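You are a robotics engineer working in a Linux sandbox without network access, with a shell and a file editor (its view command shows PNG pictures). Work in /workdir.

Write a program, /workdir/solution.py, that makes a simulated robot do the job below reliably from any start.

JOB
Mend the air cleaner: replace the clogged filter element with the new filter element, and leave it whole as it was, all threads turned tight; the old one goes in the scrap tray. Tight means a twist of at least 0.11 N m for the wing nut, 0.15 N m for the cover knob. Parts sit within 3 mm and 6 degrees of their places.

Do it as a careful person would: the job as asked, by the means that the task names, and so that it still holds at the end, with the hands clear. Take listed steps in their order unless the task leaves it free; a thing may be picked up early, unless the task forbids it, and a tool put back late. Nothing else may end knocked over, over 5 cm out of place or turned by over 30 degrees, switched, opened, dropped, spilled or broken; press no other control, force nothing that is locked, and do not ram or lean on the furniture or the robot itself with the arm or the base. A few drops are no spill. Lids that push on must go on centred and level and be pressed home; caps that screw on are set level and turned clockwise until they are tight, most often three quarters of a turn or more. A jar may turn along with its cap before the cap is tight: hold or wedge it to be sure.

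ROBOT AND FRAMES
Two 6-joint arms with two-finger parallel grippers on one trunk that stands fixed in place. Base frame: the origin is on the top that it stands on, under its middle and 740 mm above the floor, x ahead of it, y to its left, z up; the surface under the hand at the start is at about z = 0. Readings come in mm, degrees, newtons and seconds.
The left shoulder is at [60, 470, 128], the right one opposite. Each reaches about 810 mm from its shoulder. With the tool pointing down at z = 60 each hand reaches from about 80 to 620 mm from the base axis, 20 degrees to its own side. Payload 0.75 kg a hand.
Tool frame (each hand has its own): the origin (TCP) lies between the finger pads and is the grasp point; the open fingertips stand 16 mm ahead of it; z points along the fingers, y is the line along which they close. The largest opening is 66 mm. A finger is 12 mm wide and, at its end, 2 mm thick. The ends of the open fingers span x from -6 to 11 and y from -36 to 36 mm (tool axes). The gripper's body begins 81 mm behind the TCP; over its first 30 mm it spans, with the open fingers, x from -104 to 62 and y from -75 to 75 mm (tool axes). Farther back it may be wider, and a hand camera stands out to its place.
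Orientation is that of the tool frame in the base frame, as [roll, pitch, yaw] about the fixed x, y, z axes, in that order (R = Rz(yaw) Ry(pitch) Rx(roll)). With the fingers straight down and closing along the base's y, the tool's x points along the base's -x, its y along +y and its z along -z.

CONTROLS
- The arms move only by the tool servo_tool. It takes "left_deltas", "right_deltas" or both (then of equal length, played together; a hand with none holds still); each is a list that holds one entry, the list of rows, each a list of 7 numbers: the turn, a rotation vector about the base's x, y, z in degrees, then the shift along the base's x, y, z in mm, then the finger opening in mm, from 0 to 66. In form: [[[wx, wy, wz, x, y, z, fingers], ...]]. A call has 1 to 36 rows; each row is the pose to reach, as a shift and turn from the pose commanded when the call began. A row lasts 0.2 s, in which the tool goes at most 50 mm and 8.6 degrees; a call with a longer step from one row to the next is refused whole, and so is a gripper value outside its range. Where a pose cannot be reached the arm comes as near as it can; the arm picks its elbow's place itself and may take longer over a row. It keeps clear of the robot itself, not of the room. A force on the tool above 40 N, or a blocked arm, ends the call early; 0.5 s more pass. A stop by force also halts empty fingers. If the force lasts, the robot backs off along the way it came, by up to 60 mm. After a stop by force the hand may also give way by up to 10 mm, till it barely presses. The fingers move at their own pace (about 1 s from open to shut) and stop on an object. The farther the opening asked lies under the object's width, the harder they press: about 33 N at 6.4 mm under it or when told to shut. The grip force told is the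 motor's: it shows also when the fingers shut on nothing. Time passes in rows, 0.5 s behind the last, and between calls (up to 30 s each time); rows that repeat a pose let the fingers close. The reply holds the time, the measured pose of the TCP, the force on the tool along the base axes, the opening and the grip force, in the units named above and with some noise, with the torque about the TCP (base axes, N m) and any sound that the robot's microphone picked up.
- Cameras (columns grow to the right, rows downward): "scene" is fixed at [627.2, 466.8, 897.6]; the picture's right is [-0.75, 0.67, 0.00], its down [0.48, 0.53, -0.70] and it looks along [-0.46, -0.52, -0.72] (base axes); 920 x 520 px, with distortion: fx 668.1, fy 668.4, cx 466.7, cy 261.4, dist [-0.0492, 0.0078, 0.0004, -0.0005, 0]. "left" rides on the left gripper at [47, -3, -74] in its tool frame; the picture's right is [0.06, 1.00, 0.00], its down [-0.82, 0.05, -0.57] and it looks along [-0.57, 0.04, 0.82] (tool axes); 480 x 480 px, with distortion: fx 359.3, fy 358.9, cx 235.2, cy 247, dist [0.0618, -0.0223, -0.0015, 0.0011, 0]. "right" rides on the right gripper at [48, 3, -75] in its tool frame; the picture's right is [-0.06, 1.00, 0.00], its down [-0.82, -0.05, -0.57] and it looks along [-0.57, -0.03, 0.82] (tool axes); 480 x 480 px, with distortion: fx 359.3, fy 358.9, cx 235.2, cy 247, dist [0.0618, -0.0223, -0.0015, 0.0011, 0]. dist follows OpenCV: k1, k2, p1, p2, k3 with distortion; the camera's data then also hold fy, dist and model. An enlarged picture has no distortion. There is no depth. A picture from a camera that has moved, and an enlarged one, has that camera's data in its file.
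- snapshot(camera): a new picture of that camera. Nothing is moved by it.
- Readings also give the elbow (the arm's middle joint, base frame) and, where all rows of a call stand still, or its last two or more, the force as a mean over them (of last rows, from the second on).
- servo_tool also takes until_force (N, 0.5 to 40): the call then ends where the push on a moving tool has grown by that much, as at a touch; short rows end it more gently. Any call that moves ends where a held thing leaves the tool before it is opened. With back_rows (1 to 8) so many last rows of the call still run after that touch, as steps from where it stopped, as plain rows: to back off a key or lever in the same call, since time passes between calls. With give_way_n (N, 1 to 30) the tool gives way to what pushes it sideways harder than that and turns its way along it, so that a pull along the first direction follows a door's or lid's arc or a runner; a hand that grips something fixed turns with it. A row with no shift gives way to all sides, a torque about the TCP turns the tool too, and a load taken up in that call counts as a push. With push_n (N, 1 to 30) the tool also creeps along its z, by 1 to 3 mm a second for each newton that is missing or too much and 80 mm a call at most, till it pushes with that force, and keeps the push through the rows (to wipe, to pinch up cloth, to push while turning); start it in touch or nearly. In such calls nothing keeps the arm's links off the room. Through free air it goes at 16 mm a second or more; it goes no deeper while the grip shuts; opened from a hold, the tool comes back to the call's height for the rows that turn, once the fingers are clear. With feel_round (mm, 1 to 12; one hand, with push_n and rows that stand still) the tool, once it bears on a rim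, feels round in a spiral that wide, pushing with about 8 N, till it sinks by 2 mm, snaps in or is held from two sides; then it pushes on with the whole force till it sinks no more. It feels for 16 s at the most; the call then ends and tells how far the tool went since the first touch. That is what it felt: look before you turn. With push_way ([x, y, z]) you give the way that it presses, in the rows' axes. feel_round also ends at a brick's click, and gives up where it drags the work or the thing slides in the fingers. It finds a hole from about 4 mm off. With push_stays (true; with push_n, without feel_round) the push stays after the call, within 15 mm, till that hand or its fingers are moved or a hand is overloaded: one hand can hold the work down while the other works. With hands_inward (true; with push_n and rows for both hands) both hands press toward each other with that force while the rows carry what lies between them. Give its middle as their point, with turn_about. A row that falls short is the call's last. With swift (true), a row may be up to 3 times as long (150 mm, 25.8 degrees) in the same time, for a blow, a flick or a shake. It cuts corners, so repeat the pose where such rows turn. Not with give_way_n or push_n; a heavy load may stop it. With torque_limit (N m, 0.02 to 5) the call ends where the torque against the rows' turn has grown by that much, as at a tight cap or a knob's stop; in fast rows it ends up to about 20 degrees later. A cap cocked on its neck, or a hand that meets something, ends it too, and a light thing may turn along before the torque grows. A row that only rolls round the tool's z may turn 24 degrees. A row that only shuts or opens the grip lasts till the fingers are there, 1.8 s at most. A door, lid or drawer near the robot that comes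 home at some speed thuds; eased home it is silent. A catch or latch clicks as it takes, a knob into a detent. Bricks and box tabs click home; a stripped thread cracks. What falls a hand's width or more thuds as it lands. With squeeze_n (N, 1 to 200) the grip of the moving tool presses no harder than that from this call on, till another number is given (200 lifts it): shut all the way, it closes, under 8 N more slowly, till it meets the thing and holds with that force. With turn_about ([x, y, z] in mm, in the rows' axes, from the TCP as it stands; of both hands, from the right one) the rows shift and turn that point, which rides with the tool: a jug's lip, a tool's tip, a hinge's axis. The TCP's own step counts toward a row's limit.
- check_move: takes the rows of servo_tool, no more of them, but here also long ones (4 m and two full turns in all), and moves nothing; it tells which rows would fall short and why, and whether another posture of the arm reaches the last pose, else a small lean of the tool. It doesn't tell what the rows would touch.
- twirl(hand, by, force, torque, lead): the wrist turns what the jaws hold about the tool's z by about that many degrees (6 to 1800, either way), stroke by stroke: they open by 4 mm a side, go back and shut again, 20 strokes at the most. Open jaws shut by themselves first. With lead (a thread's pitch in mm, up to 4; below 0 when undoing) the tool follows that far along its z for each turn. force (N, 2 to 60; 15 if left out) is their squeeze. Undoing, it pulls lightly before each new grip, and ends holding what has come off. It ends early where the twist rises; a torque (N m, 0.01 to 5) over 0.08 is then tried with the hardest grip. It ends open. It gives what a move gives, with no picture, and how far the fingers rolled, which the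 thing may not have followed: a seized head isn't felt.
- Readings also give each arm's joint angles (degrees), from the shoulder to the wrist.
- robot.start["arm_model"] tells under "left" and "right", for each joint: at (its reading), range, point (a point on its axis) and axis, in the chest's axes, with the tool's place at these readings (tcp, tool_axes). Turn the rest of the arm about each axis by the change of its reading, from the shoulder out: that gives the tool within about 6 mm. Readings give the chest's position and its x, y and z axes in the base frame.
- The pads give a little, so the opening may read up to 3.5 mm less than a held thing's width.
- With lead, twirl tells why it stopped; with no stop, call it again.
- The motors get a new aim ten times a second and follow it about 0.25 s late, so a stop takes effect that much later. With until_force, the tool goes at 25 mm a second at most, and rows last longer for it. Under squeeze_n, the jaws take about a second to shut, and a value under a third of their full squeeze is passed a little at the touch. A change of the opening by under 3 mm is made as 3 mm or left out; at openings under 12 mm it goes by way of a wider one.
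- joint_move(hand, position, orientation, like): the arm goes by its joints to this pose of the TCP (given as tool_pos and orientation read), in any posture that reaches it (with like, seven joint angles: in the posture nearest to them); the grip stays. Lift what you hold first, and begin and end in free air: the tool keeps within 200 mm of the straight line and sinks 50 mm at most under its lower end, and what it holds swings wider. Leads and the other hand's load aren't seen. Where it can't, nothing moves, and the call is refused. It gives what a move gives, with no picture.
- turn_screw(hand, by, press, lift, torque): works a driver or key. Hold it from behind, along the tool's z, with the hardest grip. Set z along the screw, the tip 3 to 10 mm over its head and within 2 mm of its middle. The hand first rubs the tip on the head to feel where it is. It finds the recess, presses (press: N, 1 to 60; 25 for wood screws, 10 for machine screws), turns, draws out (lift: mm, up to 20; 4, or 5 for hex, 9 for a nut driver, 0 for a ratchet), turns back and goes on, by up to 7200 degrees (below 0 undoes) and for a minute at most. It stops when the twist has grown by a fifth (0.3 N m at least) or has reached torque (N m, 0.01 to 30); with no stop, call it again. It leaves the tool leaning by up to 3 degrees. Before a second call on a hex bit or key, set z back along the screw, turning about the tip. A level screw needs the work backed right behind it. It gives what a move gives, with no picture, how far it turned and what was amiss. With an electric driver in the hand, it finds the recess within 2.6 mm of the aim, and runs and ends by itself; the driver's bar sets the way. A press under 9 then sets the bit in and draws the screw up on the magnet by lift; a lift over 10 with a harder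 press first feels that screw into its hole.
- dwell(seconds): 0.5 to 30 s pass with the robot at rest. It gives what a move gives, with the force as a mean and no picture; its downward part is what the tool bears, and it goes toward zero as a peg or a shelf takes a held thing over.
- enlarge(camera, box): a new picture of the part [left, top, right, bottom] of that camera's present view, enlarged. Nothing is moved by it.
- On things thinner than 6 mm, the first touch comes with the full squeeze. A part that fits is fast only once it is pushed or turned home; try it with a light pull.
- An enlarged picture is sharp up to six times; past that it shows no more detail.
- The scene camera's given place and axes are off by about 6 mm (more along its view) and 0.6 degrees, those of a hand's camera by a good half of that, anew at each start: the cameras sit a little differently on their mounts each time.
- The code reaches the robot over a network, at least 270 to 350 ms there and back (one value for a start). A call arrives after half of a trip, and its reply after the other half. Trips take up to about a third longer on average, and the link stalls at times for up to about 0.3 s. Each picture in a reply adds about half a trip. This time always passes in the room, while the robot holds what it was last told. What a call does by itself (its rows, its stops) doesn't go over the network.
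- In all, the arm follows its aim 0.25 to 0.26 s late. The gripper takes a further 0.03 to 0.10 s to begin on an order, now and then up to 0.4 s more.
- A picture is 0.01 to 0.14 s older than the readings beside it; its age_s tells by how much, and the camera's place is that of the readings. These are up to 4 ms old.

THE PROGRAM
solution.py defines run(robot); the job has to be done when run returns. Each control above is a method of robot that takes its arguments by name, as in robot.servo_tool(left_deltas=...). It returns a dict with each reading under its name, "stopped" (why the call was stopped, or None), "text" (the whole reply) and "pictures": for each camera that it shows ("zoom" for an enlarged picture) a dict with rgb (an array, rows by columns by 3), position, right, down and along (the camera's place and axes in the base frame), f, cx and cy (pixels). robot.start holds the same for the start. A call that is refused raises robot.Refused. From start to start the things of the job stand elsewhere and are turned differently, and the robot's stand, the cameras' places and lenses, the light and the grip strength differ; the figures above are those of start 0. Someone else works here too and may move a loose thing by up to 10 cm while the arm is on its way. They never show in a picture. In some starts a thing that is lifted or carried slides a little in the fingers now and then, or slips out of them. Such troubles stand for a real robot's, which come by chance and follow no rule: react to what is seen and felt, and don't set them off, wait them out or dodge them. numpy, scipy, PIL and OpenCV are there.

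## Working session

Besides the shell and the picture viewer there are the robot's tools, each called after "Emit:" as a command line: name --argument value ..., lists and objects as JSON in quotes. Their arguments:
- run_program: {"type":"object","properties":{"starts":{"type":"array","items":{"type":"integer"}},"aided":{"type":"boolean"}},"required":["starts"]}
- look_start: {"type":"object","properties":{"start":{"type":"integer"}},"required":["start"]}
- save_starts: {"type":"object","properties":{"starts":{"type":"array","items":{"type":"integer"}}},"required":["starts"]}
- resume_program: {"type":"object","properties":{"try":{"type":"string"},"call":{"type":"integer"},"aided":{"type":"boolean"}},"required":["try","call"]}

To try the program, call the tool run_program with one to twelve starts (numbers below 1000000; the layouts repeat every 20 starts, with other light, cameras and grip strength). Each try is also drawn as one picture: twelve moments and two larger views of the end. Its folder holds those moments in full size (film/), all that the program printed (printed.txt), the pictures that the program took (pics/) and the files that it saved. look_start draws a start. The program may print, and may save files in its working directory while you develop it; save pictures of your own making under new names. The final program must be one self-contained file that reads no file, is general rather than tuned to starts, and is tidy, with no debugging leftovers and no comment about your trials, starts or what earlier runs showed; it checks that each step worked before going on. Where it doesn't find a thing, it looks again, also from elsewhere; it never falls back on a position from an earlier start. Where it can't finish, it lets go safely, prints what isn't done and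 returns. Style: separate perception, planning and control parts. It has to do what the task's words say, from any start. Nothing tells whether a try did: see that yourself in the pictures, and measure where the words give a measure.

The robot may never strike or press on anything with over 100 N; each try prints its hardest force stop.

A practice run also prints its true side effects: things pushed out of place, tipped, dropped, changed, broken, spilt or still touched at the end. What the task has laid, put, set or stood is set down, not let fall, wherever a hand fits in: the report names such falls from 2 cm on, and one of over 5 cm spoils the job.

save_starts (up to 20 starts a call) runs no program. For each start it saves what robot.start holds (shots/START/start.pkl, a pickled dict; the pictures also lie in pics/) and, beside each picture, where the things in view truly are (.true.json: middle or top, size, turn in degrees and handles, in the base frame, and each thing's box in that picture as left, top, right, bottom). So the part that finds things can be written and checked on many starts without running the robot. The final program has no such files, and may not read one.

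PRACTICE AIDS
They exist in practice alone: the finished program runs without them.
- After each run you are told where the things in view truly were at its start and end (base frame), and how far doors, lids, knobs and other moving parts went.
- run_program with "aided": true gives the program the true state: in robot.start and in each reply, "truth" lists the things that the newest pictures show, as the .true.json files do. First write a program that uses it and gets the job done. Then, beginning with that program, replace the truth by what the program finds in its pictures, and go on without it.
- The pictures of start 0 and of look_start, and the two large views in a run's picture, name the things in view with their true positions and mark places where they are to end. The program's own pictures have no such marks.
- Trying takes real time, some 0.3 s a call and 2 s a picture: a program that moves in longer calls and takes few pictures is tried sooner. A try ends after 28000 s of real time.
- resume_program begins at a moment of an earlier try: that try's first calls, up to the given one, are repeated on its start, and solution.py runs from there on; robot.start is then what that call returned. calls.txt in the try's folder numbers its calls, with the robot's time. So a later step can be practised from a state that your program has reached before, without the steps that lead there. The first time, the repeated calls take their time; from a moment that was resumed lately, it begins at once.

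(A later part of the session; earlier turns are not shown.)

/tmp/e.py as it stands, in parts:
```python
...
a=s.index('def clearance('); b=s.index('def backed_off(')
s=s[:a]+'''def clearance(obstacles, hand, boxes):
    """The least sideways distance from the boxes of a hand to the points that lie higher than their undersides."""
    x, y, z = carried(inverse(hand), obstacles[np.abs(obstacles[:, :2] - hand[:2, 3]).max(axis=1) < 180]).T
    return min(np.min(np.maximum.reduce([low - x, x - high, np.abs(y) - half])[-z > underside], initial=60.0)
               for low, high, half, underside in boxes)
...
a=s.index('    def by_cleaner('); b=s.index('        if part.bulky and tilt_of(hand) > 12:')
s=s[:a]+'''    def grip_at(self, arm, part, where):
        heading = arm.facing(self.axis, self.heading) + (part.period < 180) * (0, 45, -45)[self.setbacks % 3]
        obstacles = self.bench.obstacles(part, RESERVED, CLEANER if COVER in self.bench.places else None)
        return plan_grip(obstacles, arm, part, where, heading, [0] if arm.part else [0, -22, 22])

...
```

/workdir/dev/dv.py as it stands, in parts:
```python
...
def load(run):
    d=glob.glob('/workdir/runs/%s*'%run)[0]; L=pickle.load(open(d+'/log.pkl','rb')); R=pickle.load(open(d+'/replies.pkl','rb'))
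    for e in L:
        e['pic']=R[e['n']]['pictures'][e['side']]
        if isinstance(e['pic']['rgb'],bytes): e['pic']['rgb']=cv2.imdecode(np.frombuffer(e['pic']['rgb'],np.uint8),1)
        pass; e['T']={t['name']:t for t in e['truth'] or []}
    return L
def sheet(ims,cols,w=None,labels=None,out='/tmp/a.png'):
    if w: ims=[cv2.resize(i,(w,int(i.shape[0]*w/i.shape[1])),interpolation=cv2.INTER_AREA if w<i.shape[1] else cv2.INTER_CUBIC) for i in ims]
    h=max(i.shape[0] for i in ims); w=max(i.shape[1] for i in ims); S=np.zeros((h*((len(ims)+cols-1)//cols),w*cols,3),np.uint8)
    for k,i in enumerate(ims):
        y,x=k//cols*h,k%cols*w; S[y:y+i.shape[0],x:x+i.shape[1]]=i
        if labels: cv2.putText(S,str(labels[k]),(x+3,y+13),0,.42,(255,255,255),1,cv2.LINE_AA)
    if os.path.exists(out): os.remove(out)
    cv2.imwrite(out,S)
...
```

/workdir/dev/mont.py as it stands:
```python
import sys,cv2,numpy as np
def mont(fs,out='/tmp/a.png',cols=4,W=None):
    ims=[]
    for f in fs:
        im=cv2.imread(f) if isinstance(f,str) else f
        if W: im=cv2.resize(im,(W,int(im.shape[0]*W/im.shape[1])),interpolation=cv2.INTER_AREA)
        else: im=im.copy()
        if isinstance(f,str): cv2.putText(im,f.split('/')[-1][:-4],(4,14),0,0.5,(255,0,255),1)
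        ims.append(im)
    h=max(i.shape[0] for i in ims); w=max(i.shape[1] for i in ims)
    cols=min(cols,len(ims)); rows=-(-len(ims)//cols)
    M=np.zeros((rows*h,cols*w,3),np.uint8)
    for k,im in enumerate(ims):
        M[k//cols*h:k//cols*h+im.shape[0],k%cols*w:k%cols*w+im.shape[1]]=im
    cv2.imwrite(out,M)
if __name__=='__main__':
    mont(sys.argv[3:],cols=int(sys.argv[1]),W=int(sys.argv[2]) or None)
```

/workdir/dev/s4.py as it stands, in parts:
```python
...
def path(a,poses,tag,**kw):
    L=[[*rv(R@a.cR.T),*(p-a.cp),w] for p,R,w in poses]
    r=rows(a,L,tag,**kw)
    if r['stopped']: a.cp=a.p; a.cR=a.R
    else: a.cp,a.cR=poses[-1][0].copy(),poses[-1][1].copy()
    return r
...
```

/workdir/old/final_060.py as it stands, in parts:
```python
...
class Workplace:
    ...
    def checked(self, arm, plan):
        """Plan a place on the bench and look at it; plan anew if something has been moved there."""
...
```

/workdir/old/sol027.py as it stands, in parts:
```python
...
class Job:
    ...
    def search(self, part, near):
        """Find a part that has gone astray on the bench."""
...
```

View /tmp/gA.png

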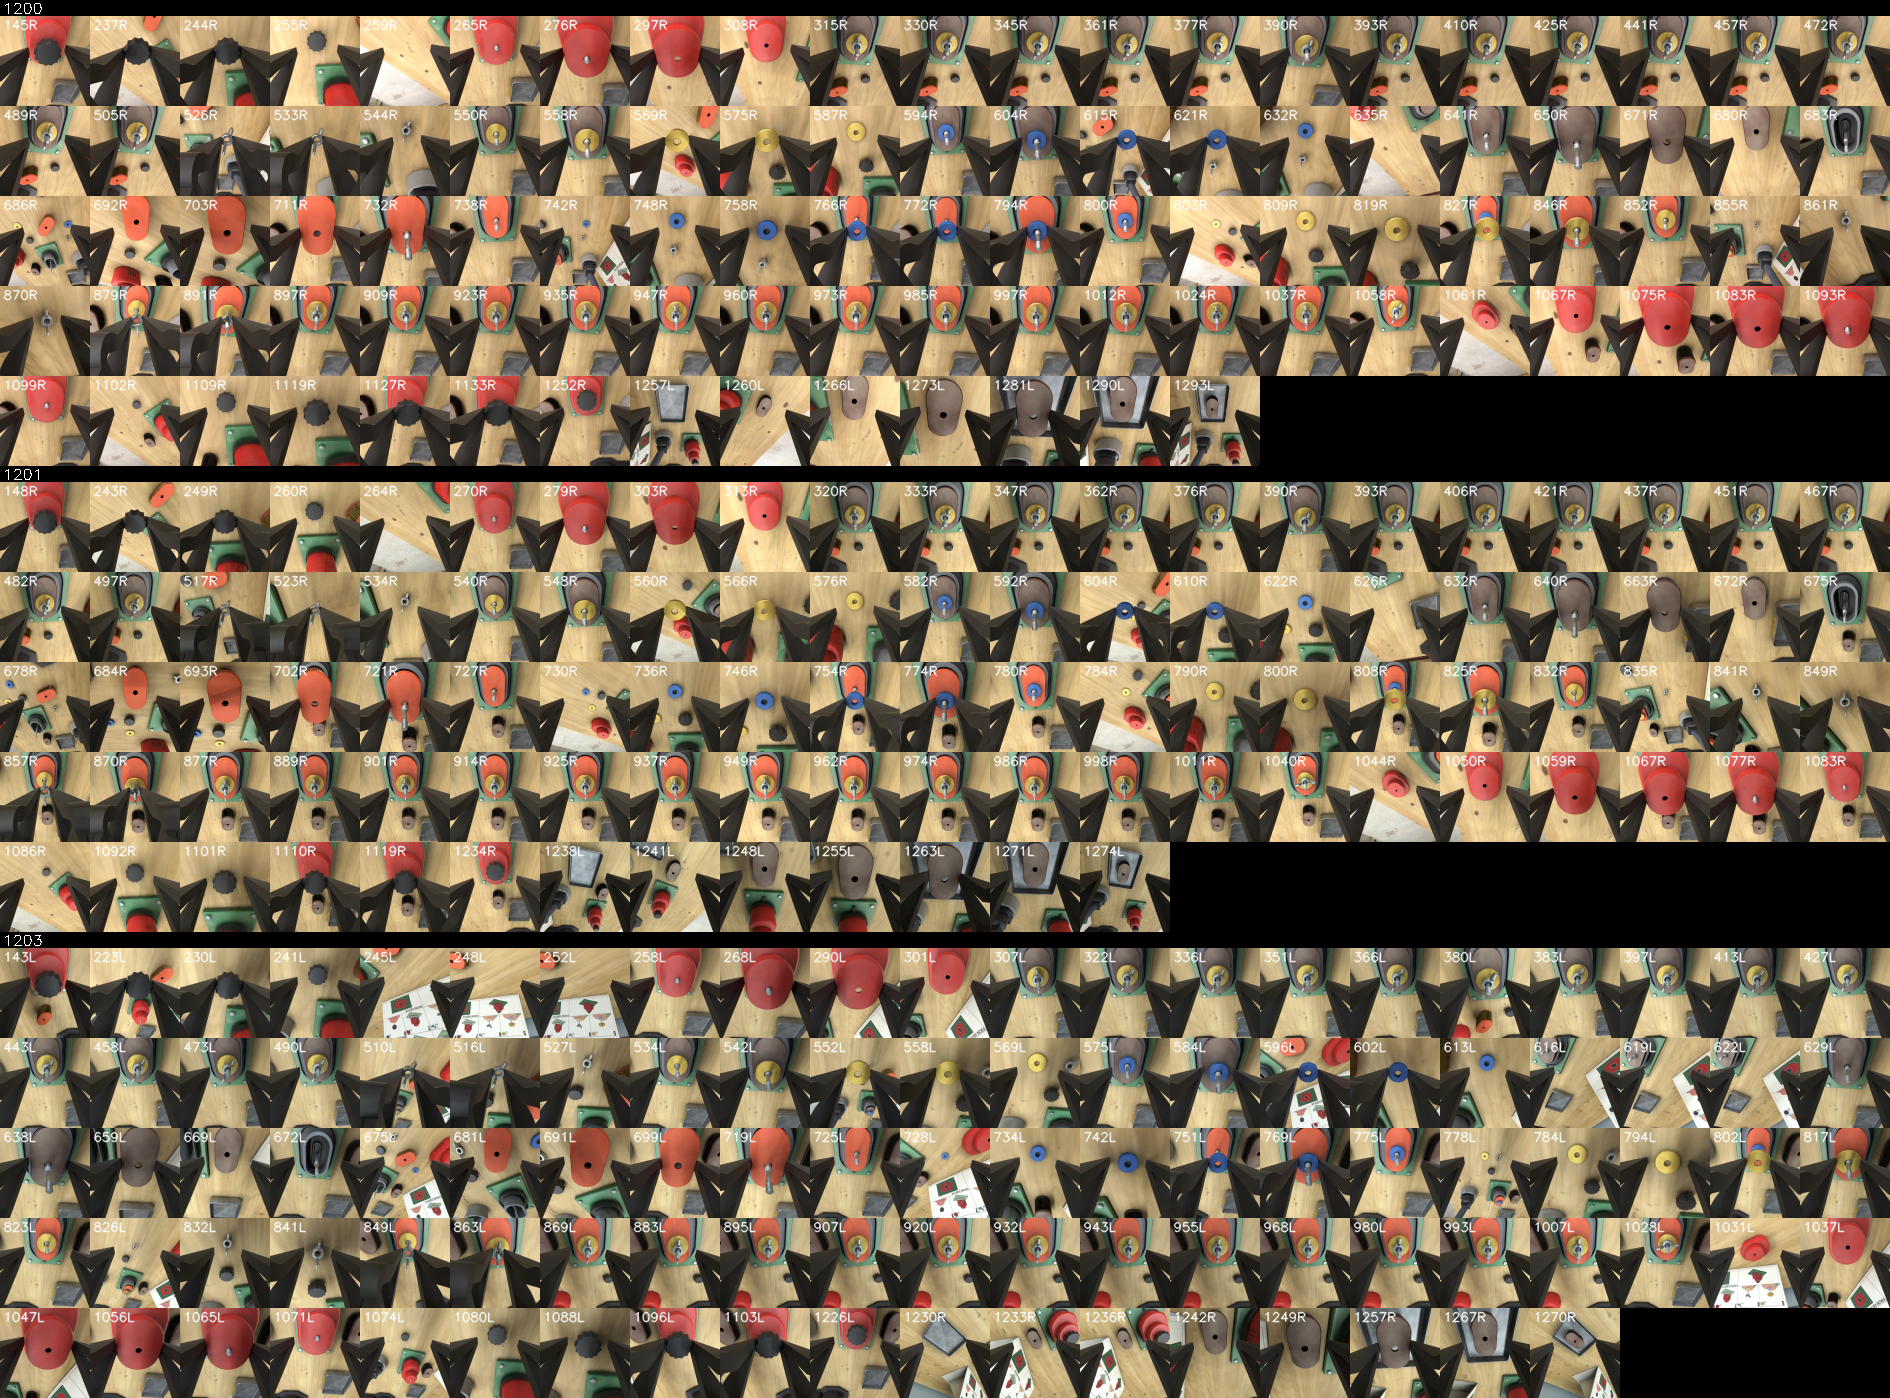

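View /tmp/gB.png

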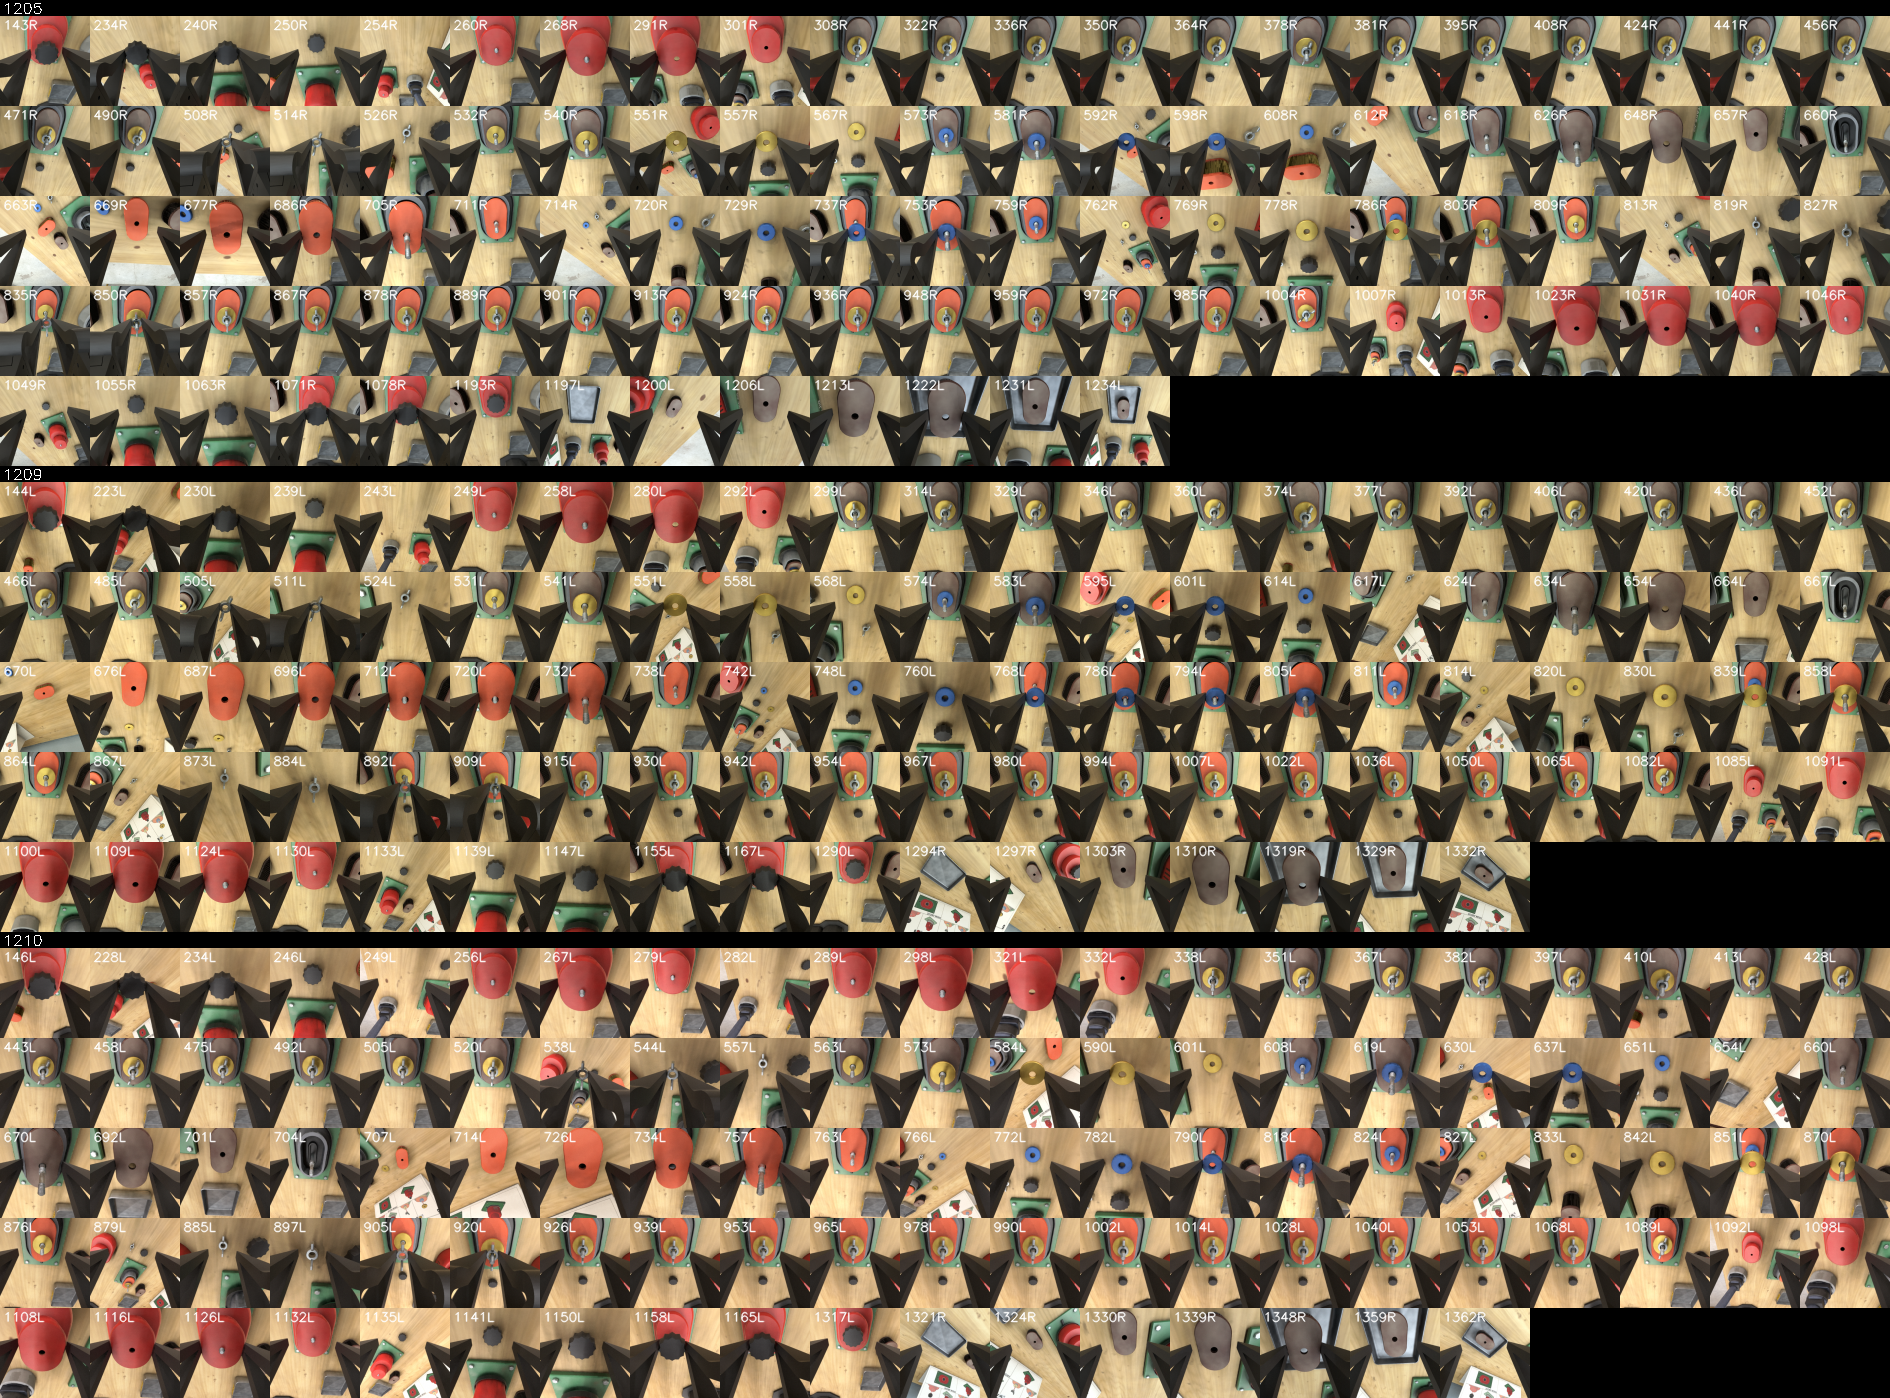

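View /tmp/gC.png

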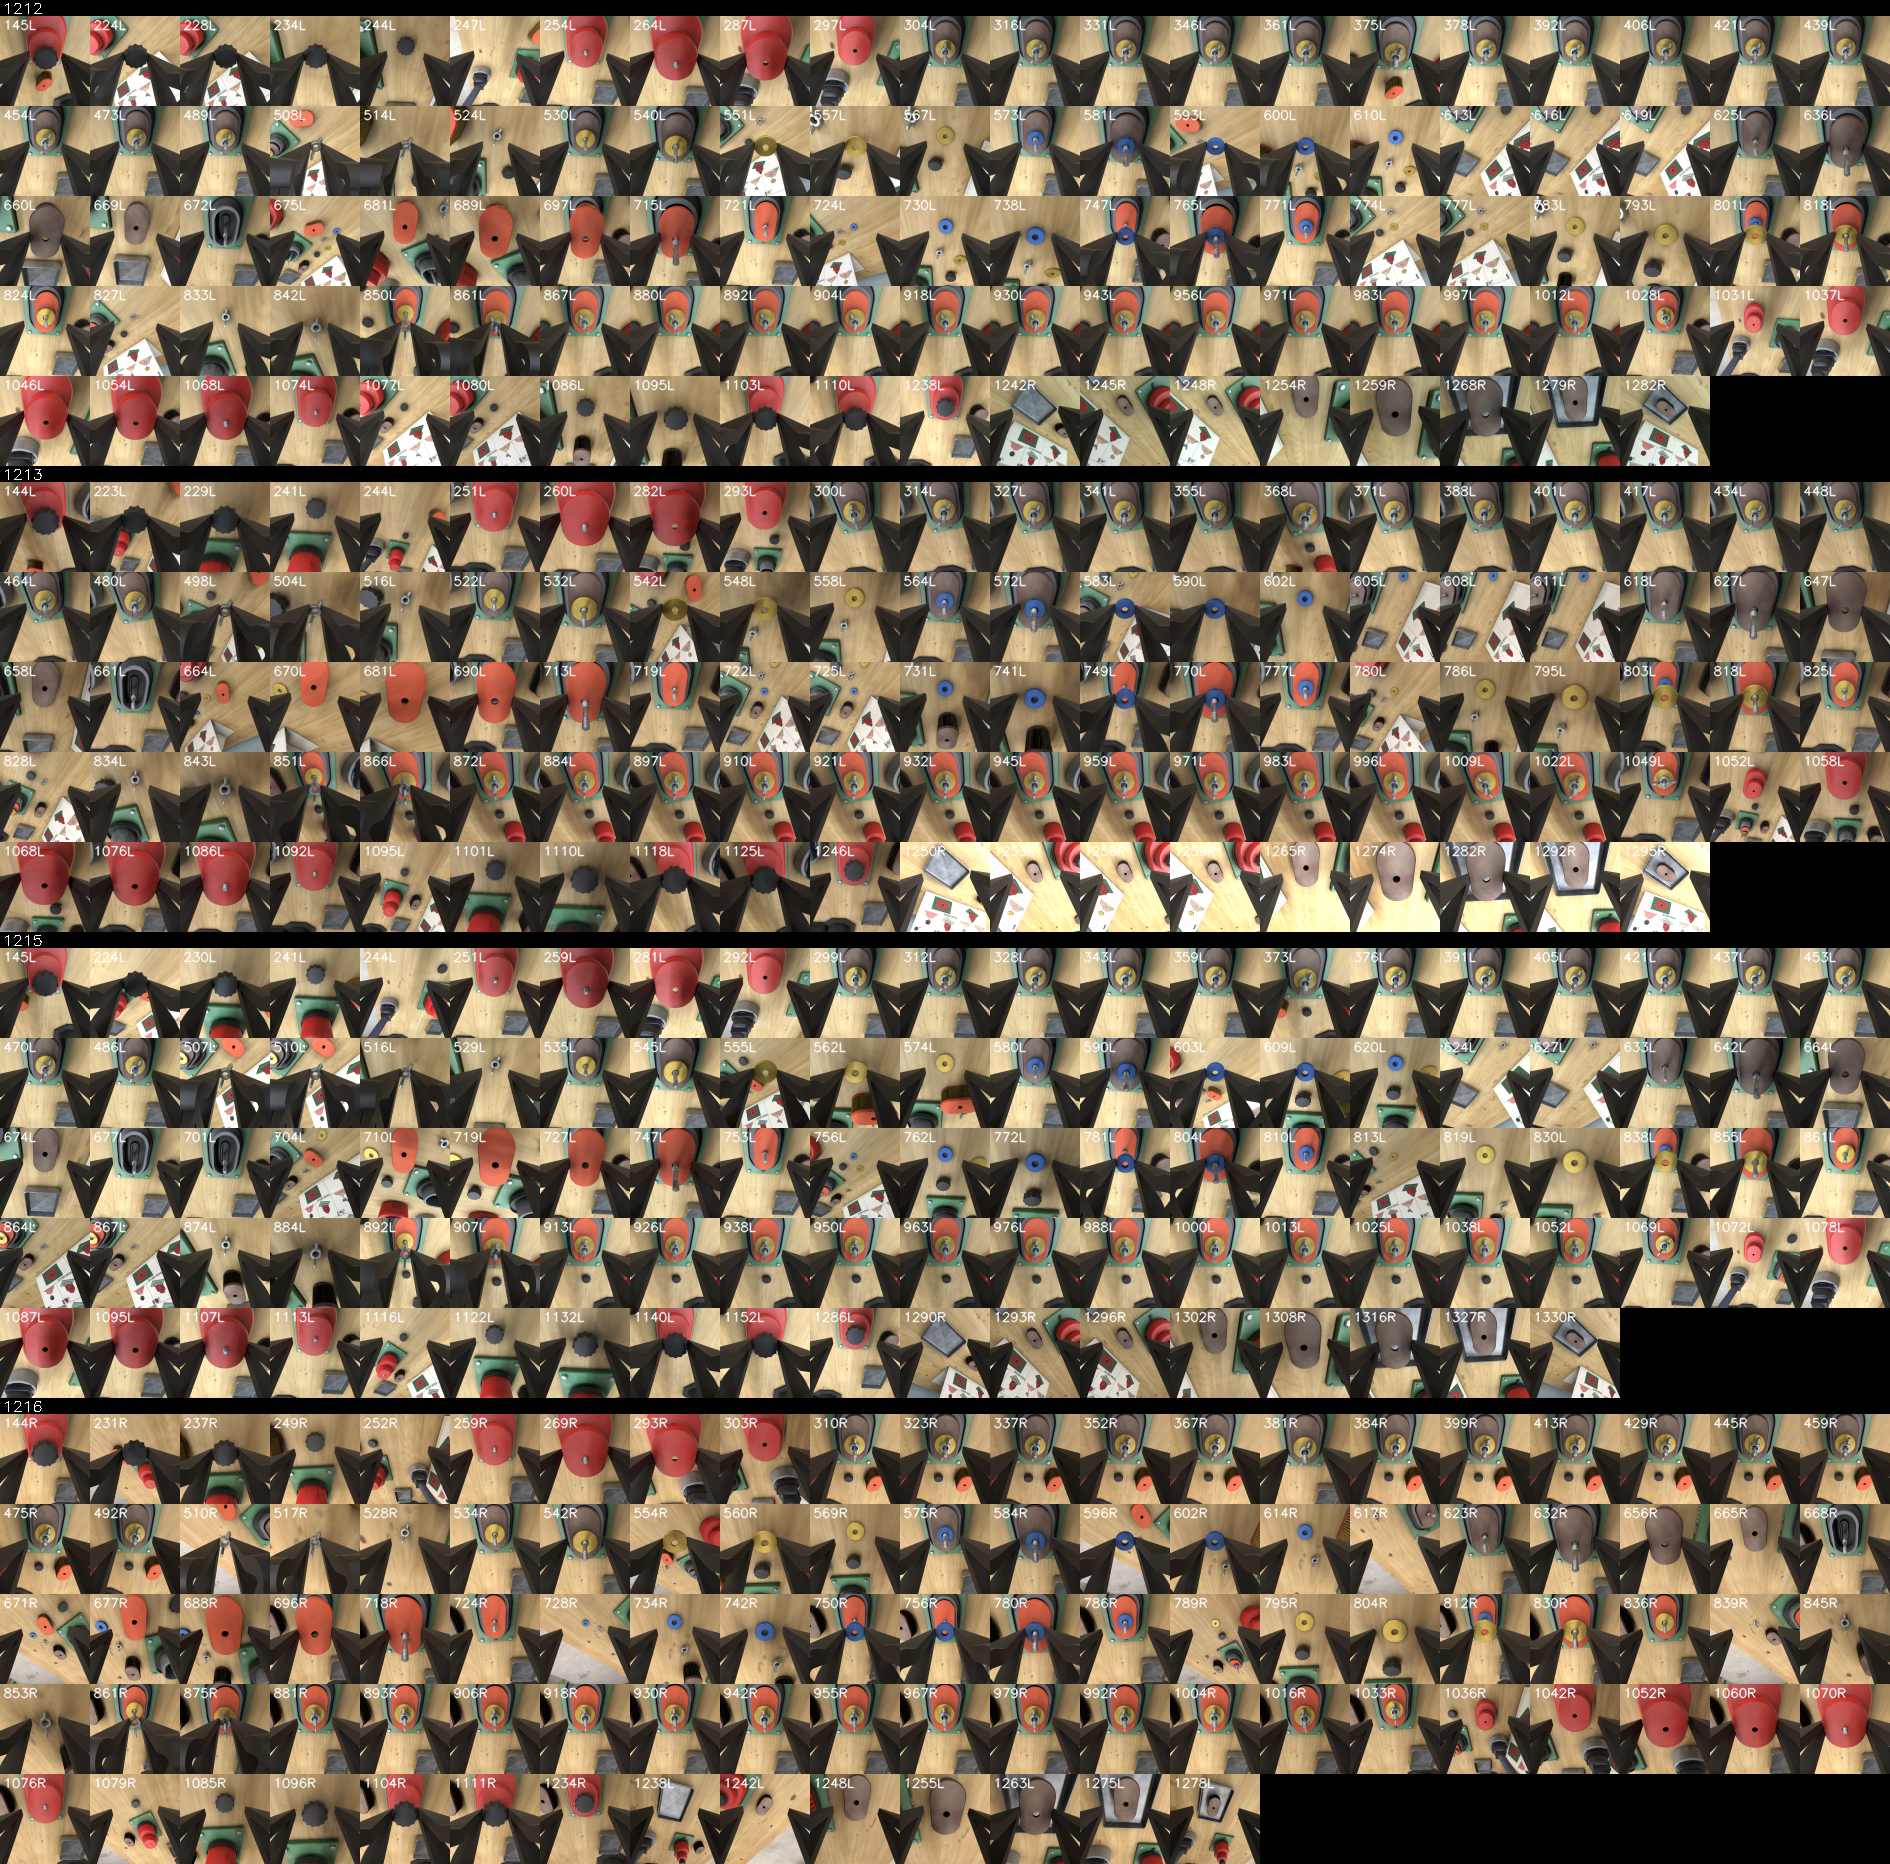

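```bash
cd /workdir
sed -n 255,272p runs/060_start1210/calls.txt | tr '\n' ';'; echo; awk '$1>=700 && $1<=735 || /TROUBLE/' runs/059_start414/dev.txt | cut -c1-200 | head -50
```

```text
255 381.5 s servo_tool;256 382.6 s servo_tool;257 383.6 s servo_tool;258 385.0 s dwell;259 385.4 s snapshot;260 387.5 s servo_tool;261 388.6 s servo_tool;262 389.6 s servo_tool;263 390.7 s servo_tool;264 391.8 s servo_tool;265 392.9 s servo_tool;266 393.9 s servo_tool;267 395.0 s servo_tool;268 396.0 s servo_tool;269 397.0 s servo_tool;270 398.1 s servo_tool;271 399.1 s servo_tool;272 400.1 s servo_tool;
!!! TROUBLE play<play<travel<fly the new filter element left the fingers
700 t1006 r travel<fly<view_from [ 226.7 -164.4 219.6] h143 tl0.1 lag [ 0. -1.1 0.3] F [-4 -7 -4] Tz -0.02 w 65.3  
703 t1013 r travel<fly<view_from [ 110.5 -127.2 219.6] h3 tl0.1 lag [-0.3 -0.7 -0.2] F [ 0 -6 -3] Tz 0.0 w 65.3  
706 t1027 r travel<fly<approach [ 154.1 -201.9 96.8] h90 tl52.3 lag [-0. -0.1 -0.1] F [1 2 3] Tz 0.15 w 65.3  
707 t1028 r hover<approach<pick [ 154.1 -201.2 89.5] h90 tl52.2 lag [ 0.1 -0.1 0.1] F [1 0 3] Tz 0.16 w 65.3  
708 t1030 r hover<approach<pick [ 154. -201. 83.5] h90 tl52.3 lag [ 0.3 -0.1 -0. ] F [0 0 4] Tz 0.19 w 65.3  
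709 t1031 r hover<approach<pick [ 153.5 -201.5 75.3] h90 tl52.4 lag [ 0.3 -0.3 0.1] F [1 1 4] Tz 0.15 w 65.3  
712 t1034 r go_straight<pick<move_to_room [ 141.5 -196.7 61.3] h90 tl52.7 lag [-0. 0.3 -0.6] F [ 5 -1 8] Tz 0.12 w 64.7  
713 t1035 r shift<pick<move_to_room [ 142.3 -196. 59.6] h88 tl52.8 lag [ 0.9 0.9 -1.6] F [ 12 -12 30] Tz -0.23 w 61.1  
714 t1036 r trim<shift<pick [ 126.8 -194.9 65.2] h90 tl55.6 lag [ 0.1 -0. 0.3] F [1 0 3] Tz -0.01 w 65.3  
715 t1037 r trim<shift<pick [ 127.5 -193.9 63.9] h89 tl55.4 lag [-0.4 -0.1 -0. ] F [4 3 0] Tz 0.2 w 65.3  
716 t1038 r trim<shift<pick [ 127.6 -193.7 63.8] h89 tl55.3 lag [-0.5 -0.2 0. ] F [ 1 1 -1] Tz 0.12 w 65.3  
717 t1039 r trim<shift<pick [ 127.6 -193.7 63.9] h89 tl55.4 lag [-0.6 -0.3 -0. ] F [ 0 -1 0] Tz 0.1 w 65.3  
718 t1040 r trim<shift<pick [ 127.6 -193.6 63.9] h89 tl55.3 lag [-0.6 -0.3 0.1] F [-2 -1 -1] Tz -0.03 w 65.3  
719 t1041 r trim<shift<pick [ 127.6 -193.6 63.9] h89 tl55.3 lag [-0.6 -0.3 0.1] F [ 0 1 -2] Tz -0.07 w 65.3  
!!! TROUBLE pick<move_to_room<recover<do_next_step the fingers are not around the new filter element
722 t1047 r travel<fly<view_from [ 80.4 -262.7 220.7] h86 tl0.4 lag [-0.6 -0.8 0.2] F [ 1 0 -4] Tz 0.04 w 65.3  
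725 t1053 r travel<fly<view_from [ 146.2 -224.8 220.1] h155 tl0.2 lag [-0.1 -0.8 -0.1] F [-3 -5 -3] Tz -0.02 w 65.3  
728 t1061 r travel<fly<view_from [ 24. -215.7 219.3] h16 tl0.1 lag [-0.1 -0.9 -0. ] F [ 2 -6 -3] Tz -0.01 w 65.3  
731 t1068 r travel<fly<view_from [ 174.7 -399.1 290.7] h120 tl0.1 lag [ 0. -0.8 0.1] F [-2 -1 -6] Tz 0.02 w 65.3  
734 t1073 r travel<fly<view_from [ 195.1 -399.5 292.5] h85 tl0.1 lag [-0.1 -0.4 -0.5] F [-3 -1 -5] Tz 0.03 w 65.3  
!!! TROUBLE pick<move_to_room<recover<do_next_step the fingers are not around the new filter element
!!! TROUBLE see_on_bench<pick<move_to_room<recover the new filter element is not where it was
!!! TROUBLE seek<recover<do_next_step<att the new filter element is nowhere to be seen
!!! TROUBLE seek<recover<do_next_step<att the new filter element is nowhere to be seen
!!! TROUBLE seek<recover<do_next_step<att the new filter element is nowhere to be seen
!!! TROUBLE seek<recover<do_next_step<att the new filter element is nowhere to be seen
```

```bash
cd /workdir; python - <<'E'
import pickle,numpy as np,cv2,sys
sys.path.insert(0,'dev')
from dv import sheet
rec=pickle.load(open('runs/059_start414/replies.pkl','rb'))
ims=[];lab=[]
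for n,r in enumerate(rec):
    if 690<=n<=745 and r.get('pictures'):
        for k,p in r['pictures'].items():
            ims.append(cv2.imdecode(np.frombuffer(p['rgb'],np.uint8),1)[:,:,::-1].copy()); lab.append(str(n))
            for t in r.get('truth',[]):
                if 'new filter' in t['name'] or (n<700 and 'sleeve' in t['name']): print(n,t['name'],t['centre'],t['yaw'],t.get('tilt'))
sheet(ims[:8],4,300,lab[:8],out='/tmp/a.png')
E
```

```text
692 new filter element [93.0, -190.0, 32.0] 107.0 50
692 foam sleeve [170.0, -120.0, 43.0] 90.0 0
695 new filter element [93.0, -190.0, 32.0] 107.0 50
695 foam sleeve [170.0, -120.0, 43.0] 90.0 0
699 new filter element [93.0, -190.0, 32.0] 107.0 50
699 foam sleeve [170.0, -120.0, 43.0] 90.0 0
702 new filter element [93.0, -190.0, 32.0] 107.0 50
705 new filter element [93.0, -190.0, 32.0] 107.0 50
711 new filter element [93.0, -190.0, 32.0] 107.0 50
721 new filter element [93.0, -190.0, 32.0] 107.0 50
724 new filter element [93.0, -190.0, 32.0] 105.0 53
727 new filter element [93.0, -190.0, 32.0] 105.0 53
730 new filter element [93.0, -190.0, 32.0] 105.0 53
733 new filter element [93.0, -190.0, 32.0] 105.0 53
736 new filter element [93.0, -190.0, 32.0] 105.0 53
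739 new filter element [93.0, -190.0, 32.0] 105.0 53
742 new filter element [93.0, -190.0, 32.0] 105.0 53
745 new filter element [93.0, -190.0, 32.0] 105.0 53
```

View /tmp/a.png

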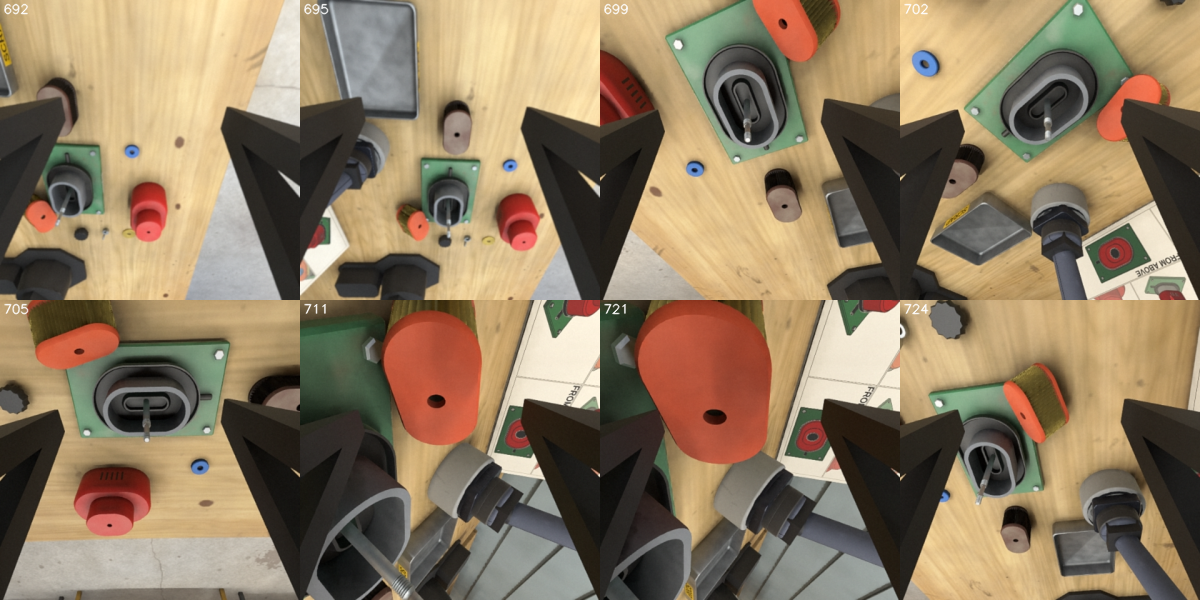

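```bash
cd /workdir; cat dev/slip.py | head -30; python - <<'E'
import glob,re,collections
tot=0; C=collections.Counter(); L=[]
for d in sorted(glob.glob('runs/0[2-5]*_start*')):
    try: t=open(d+'/dev.txt').read()
    except: continue
    if 'INJECT' in t.upper() or '===== cut' in t or 'resum' in d: continue
    if 'STEP scrap' not in t and 'FAILED' not in t: continue
    tot+=1; step=''
    for l in t.split('\n'):
        if l.startswith('=== STEP'): step=l.split()[2]
        m=re.match(r'!!! TROUBLE (\S+) the (.*) left the fingers',l)
        if m: C[m[2],step,m[1].replace('play<','')]+=1; L.append(d[5:])
print(tot)
for k,v in sorted(C.items()): print(v,k)
E
```

```text
# ---- dev: let a held part fall in a chosen call ----
DROP=[]   # [row or (dx,dy)] : the next servo call opens the fingers there and reports the loss
def _spy_get(s,name,_g=Spy.__getattr__):
    f=_g(s,name)
    if name!='servo_tool': return f
    def g(**kw):
        key=[k for k in kw if k.endswith('_deltas')][0]; rows=kw[key][0]
        if not DROP or len(rows)<3: return f(**kw)
        row=DROP.pop(); w=s.last.get(key[:-6]+'width') or 40; how=row
        if isinstance(row,tuple):
            r=list(rows[0]); r[3]+=row[0]; r[4]+=row[1]; rows=[list(rows[0])]+[list(r) for _ in range(6)]; row=4
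        else: row=min(row,len(rows)-1); rows=[list(r) for r in rows[:row+3]]
        for r in rows[row:]: r[6]=min(66.,w+12)
        r=dict(f(**{key:[rows]})); r['stopped']='the held thing left the tool'; say('!!! DROPPED',how); return r
    return g
Spy.__getattr__=_spy_get
def seed(robot): return int(abs(sum(robot.start['right_tool_pos'])+robot.start['pictures']['scene']['position'][0]*7)*10)
202
7 ('clogged filter element', 'remove', 'glide<lift_off')
1 ('clogged filter element', 'remove', 'play2<glide')
8 ('clogged filter element', 'remove', 'play2<glide<lift_off<remove')
1 ('clogged filter element', 'remove', 'play2<travel')
15 ('clogged filter element', 'remove', 'travel<fly')
1 ('clogged filter element', 'scrap', 'rise<pick')
1 ('cover', 'install', 'play2<go_straight<rise<pick')
1 ('cover', 'install', 'play2<travel')
2 ('cover', 'remove', 'glide<lift_off')
1 ('cover', 'remove', 'play2<glide')
8 ('cover', 'remove', 'play2<glide<lift_off<remove')
29 ('cover', 'remove', 'travel<fly')
3 ('cover knob', 'install', 'play2<go_straight<rise<pick')
13 ('cover knob', 'remove', 'park<remove<do_next_step<att')
4 ('cover knob', 'remove', 'play2<glide<lift_off<remove')
3 ('new filter element', 'install', 'glide<lift_off')
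1 ('new filter element', 'install', 'play2<go_straight')
3 ('new filter element', 'install', 'play2<go_straight<rise<pick')
1 ('new filter element', 'install', 'play2<travel')
1 ('new filter element', 'install', 'rise<pick')
2 ('new filter element', 'install', 'travel<fly')
6 ('sealing washer', 'install', 'play2<go_straight<rise<pick')
10 ('sealing washer', 'remove', 'park<remove<do_next_step<att')
3 ('sealing washer', 'remove', 'play2<glide<lift_off<remove')
16 ('sealing washer', 'remove', 'travel<fly')
1 ('wide washer', '', '_free_step<rise')
1 ('wide washer', 'install', 'play2<glide')
3 ('wide washer', 'install', 'play2<go_straight<rise<pick')
1 ('wide washer', 'install', 'play2<travel')
2 ('wide washer', 'install', 'travel<fly')
7 ('wide washer', 'remove', 'park<remove<do_next_step<att')
1 ('wide washer', 'remove', 'play2<glide')
3 ('wide washer', 'remove', 'play2<glide<lift_off<remove')
19 ('wide washer', 'remove', 'travel<fly')
3 ('wing nut', 'install', 'play2<go_straight<rise<pick')
7 ('wing nut', 'remove', 'park<remove<do_next_step<att')
4 ('wing nut', 'remove', 'play2<glide<lift_off<remove')
2 ('wing nut', 'remove', 'play2<roll')
2 ('wing nut', 'remove', 'travel<fly')
```

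```bash
cd /workdir; python - <<'E'
import glob,re,collections
tot=0; C=collections.defaultdict(list); fails=[]
for d in sorted(glob.glob('runs/0[2-5]*_start*')):
    try: t=open(d+'/dev.txt').read()
    except: continue
    if '!!! DROP' in t or '!!! SLIP' in t or '===== cut' in t or 'resum' in d: continue
    if 'STEP scrap' not in t and 'FAILED' not in t: continue
    tot+=1; step=''
    if 'FAILED' in t: fails.append(d[5:].replace('start','')+':'+re.search('FAILED (.*)',t)[1][:45])
    for l in t.split('\n'):
        if l.startswith('=== STEP'): step=l.split()[2]
        m=re.match(r'!!! TROUBLE (\S+) the (.*) left the fingers',l)
        if m: C[m[2],'carry' if 'travel' in m[1] or 'park' in m[1] else 'lift'].append(d[5:].replace('start',''))
print(tot)
for k,v in sorted(C.items()): print(len(v),k,v if k[1]=='carry' else '')
print(fails)
E
grep -h "say(" dev/slip2.py | head -3
```

```text
138
2 ('clogged filter element', 'carry') ['039_206', '054_543']
6 ('clogged filter element', 'lift') 
1 ('cover', 'carry') ['039_211']
1 ('cover', 'lift') 
2 ('new filter element', 'carry') ['052_417', '059_414']
4 ('new filter element', 'lift') 
3 ('wide washer', 'carry') ['048_407', '048_407', '059_716']
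1 ('wide washer', 'lift') 
['026_0:no recovery', '026_4:no recovery', '026_6:no recovery', '027_0:no recovery', '027_2:no recovery', '027_6:no recovery', '030_0:the new filter element left the fingers', '030_13:something is in the way of the wing nut', '033_3:the new filter element lies askew in the fing', '033_5:66.1 is not a number from 0 to 66', '033_7:66.1 is not a number from 0 to 66', '033_8:the new filter element is not in its place', '034_5:the scrap tray is nowhere to be seen', '035_10:the foam sleeve is not in its place', '035_11:the foam sleeve is not in its place', '035_12:the foam sleeve is not in its place', '035_4:the foam sleeve is not in its place', '038_114:the wide washer is not where it was', '039_206:the clogged filter element is nowhere to be s', '039_211:the cover is nowhere to be seen', '048_407:the wide washer is not where it was', '059_414:the new filter element is nowhere to be seen']
            PLAN.remove(p); part,s.part,s.nose=s.part,None,0.; say('!!! DROPPED',part.name,p[1],round(s.load[2,3]) if s.part else round((s.hand@s.held)[2,3]))
        t=truth(s.robot,'cleaner cover' if part is COVER else part.name); say('!!! RECOVERED?',part.name,part in s.bench.places,round(s.raised[part],1),'true',np.round(carried(inverse(s.cleaner)@frame(),t['centre'])),t.get('tilt'))
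    PLAN[:]=choose(rng); say('!!! DROP PLAN',[(p[0].name,p[1],round(p[2])) for p in PLAN])
```

```bash
cd /workdir; python - <<'E'
import pickle,glob,numpy as np,cv2,sys
sys.path.insert(0,'dev')
from dv import sheet
ims=[];lab=[]
for d in sorted(glob.glob('runs/0[3-5]*_start*')):
    try:
        t=open(d+'/dev.txt').read()
        if 'element' not in ''.join(l for l in t.split('\n') if 'DROPPED' in l or 'left the fingers' in l): continue
        L=pickle.load(open(d+'/log.pkl','rb'))
    except Exception as e: continue
    hits={}
    for e in L:
        for x in e['truth'] or []:
            if 'element' in x['name'] and (x.get('tilt') or 0)>40: hits.setdefault((x['name'][:3],round(x['tilt']/20)*20),[]).append(e['n'])
    if hits: print(d,{k:(v[0],len(v)) for k,v in hits.items()})
E
cat dev/m_drop.py | head -40; sed -n 1,40p dev/dv.py
```

```text
runs/030_start0 {('new', 40): (803, 1)}
runs/039_start206 {('clo', 80): (595, 192)}
runs/040_start2 {('clo', 80): (658, 3)}
runs/042_start11 {('clo', 80): (775, 15)}
runs/042_start4 {('clo', 80): (661, 51)}
runs/043_start0 {('clo', 40): (732, 3)}
runs/043_start15 {('clo', 60): (704, 62)}
runs/043_start6 {('clo', 40): (674, 61)}
runs/044_start0 {('clo', 60): (711, 21)}
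runs/044_start15 {('clo', 60): (703, 13)}
runs/044_start9 {('clo', 180): (705, 21)}
runs/045_start15 {('clo', 40): (707, 55)}
runs/051_start442 {('new', 60): (872, 56)}
runs/059_start414 {('new', 40): (652, 20), ('new', 60): (724, 118)}
def run(robot):
    robot=Spy(robot); rng=np.random.default_rng(seed(robot))
    try:
        j=Job(robot); j.survey(); j.bench.places[RESERVED]=j.room_for(j.arm,OLD_ELEMENT); arm=j.arm
        first=int(rng.integers(0,5)); say('first',first)
        for k,part in enumerate((KNOB,COVER,NUT,WASHER,SEAL,OLD_ELEMENT)):
            if k<first: j.attempt(j.remove,part); continue
            for rep in range(3):
                if part in TIGHT: j.unscrew(part)
                else: j.grasp_on_stud(part)
                j.lift_off(arm); where=j.room_for(arm,part); DROP[:]=[int(rng.integers(1,4))]
                try: j.fly(arm,nudged(arm.pose_for(where,j.heading),[0,0,40]))
                except Trouble: pass
                arm.release(66); robot.dwell(seconds=3); t=None
                for swing in (0,70,-70):
                    v=j.view_of(arm,pose(j.axis if t is None else c),swing); u=truth(robot,'cleaner cover' if part is COVER else part.name)
                    if u in robot.truth: t=u; c=carried(frame(),t['centre'])*[1,1,0]
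                if t is None:
                    for v in j.lookouts(arm):
                        u=truth(robot,'cleaner cover' if part is COVER else part.name)
                        if u in robot.truth: t=u; c=carried(frame(),t['centre'])*[1,1,0]; break
                if t is None: say('FELL',part.name,'unseen'); return
                o=carried(inverse(j.cleaner),c); say('FELL',part.name,np.round(o[:2]),'z',t['foot_top_z'],'tilt',t.get('tilt'),'call',robot.n)
                if norm(o[:2])>3 or t.get('tilt',0)>8: break
                j.raised[part]=t['foot_top_z'][0]-part.seat
            else:
                j.attempt(j.remove,part); continue
            if t['foot_top_z'][0]>20 or part is COVER and norm(o[:2])<60: return
            j.bench.put(Thing('fallen',[block(None,*[np.ptp(corners_of(part.shape),axis=0).max()]*2,0,t['foot_top_z'][1])],0),pose(c))
    except (Trouble,robot.Refused) as t: say('FAILED',t)
    finally: save()
"""dev helpers on top of src"""
import sys,glob,json,pickle,os
sys.path.insert(0,'/workdir/dev')
for f in sorted(glob.glob('/workdir/src/[a-y]_*.py')): exec(compile(open(f).read(),f,'exec'),globals())
np.set_printoptions(precision=2, suppress=True, linewidth=200)
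from mont import mont
def pic(f):
    d=json.load(open(f[:-4]+'.json')); d['rgb']=cv2.imread(f)[:,:,::-1].copy(); return d
def overlay(view,pieces,S=2,reach=3,box=None):
    im=cv2.resize(np.clip(view.rgb,0,255).astype(np.uint8)[:,:,::-1].copy(),None,fx=S,fy=S,interpolation=cv2.INTER_CUBIC)
    e=visible_edges(view,pieces)
    if len(e.piece):
        o=edge_offsets(view,pieces,e,reach)
        for p,n,d in zip(e.pixel,e.normal,o):
            q=lambda x: tuple(np.round(((x+.5)*S-.5)*8).astype(int))
            if np.isfinite(d): cv2.line(im,q(p),q(p+n*d*4),(0,255,255),1,cv2.LINE_AA,3)
            cv2.circle(im,q(p),8,(255,0,255) if np.isfinite(d) else (255,255,0),-1,cv2.LINE_AA,3)
    if box is not None: im=im[box[1]*S:box[3]*S,box[0]*S:box[2]*S]
    return im
def crop(view,pieces,size=300,pad=12):
    q=view.pixels(corners_of(pieces)); c=(q.max(0)+q.min(0))/2; r=int(min(240,(q.max(0)-q.min(0)).max()/2+pad)); S=3 if r<100 else 2 if r<170 else 1
    return cv2.resize(cv2.getRectSubPix(overlay(view,pieces,S=S),(2*S*r,2*S*r),tuple(c*S)),(size,size),interpolation=cv2.INTER_AREA)
def view_of(e):
    v=View(e['pic'],e['gains']); v.camera=e['camera']; hand=e['hand'] if 'hand' in e else e['tool']@PADS
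    v.hide(placed(fingers(e['width'])+finger_roots(e['width']),hand)); return v
def bundle(items,make,p0,sp,spv,rounds=(6,3,2,2),verbose=True):
    """items: list of (view,ctx,hidden); make(p,ctx,v)->pieces. Shared p, per-view v."""
    p0=np.array(p0,float); p=p0.copy(); sp=np.array(sp,float); spv=np.array(spv,float); V=[np.zeros(len(spv)) for _ in items]; n=len(p)
    for reach in rounds:
        H=np.diag(sp**-2.); g=-(p-p0)/sp**2; st=[]
        for k,(view,ctx) in enumerate(items):
            f=fit_outlines(view,lambda v:make(p,ctx,v),spv,(8,6,4,reach) if reach==rounds[0] else (reach,),V[k]); V[k]=f.values; st.append(f)
            if f.count<20: continue
            P=make(p,ctx,V[k]); e=visible_edges(view,P); o=edge_offsets(view,P,e,reach); s=np.isfinite(o)
            first=np.cumsum([0]+[len(x.points) for x in P])[e.piece]
            def out(x):
                c=view.pixels(np.vstack([q.points for q in make(x[:n],ctx,x[n:])])); sh=e.share[:,None]
                return np.sum((c[first+e.start]*(1-sh)+c[first+e.end]*sh-e.pixel)*e.normal,1)[s]
            x=np.r_[p,V[k]]; J=np.array([out(x+.02*d)/.02 for d in np.eye(len(x))]).T; w=1/(1+(o[s]/(reach/3))**2)**2
            A=J.T*w@J; b=J.T*w@o[s]; A[n:,n:]+=np.diag(spv**-2.); b[n:]-=V[k]/spv**2
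```

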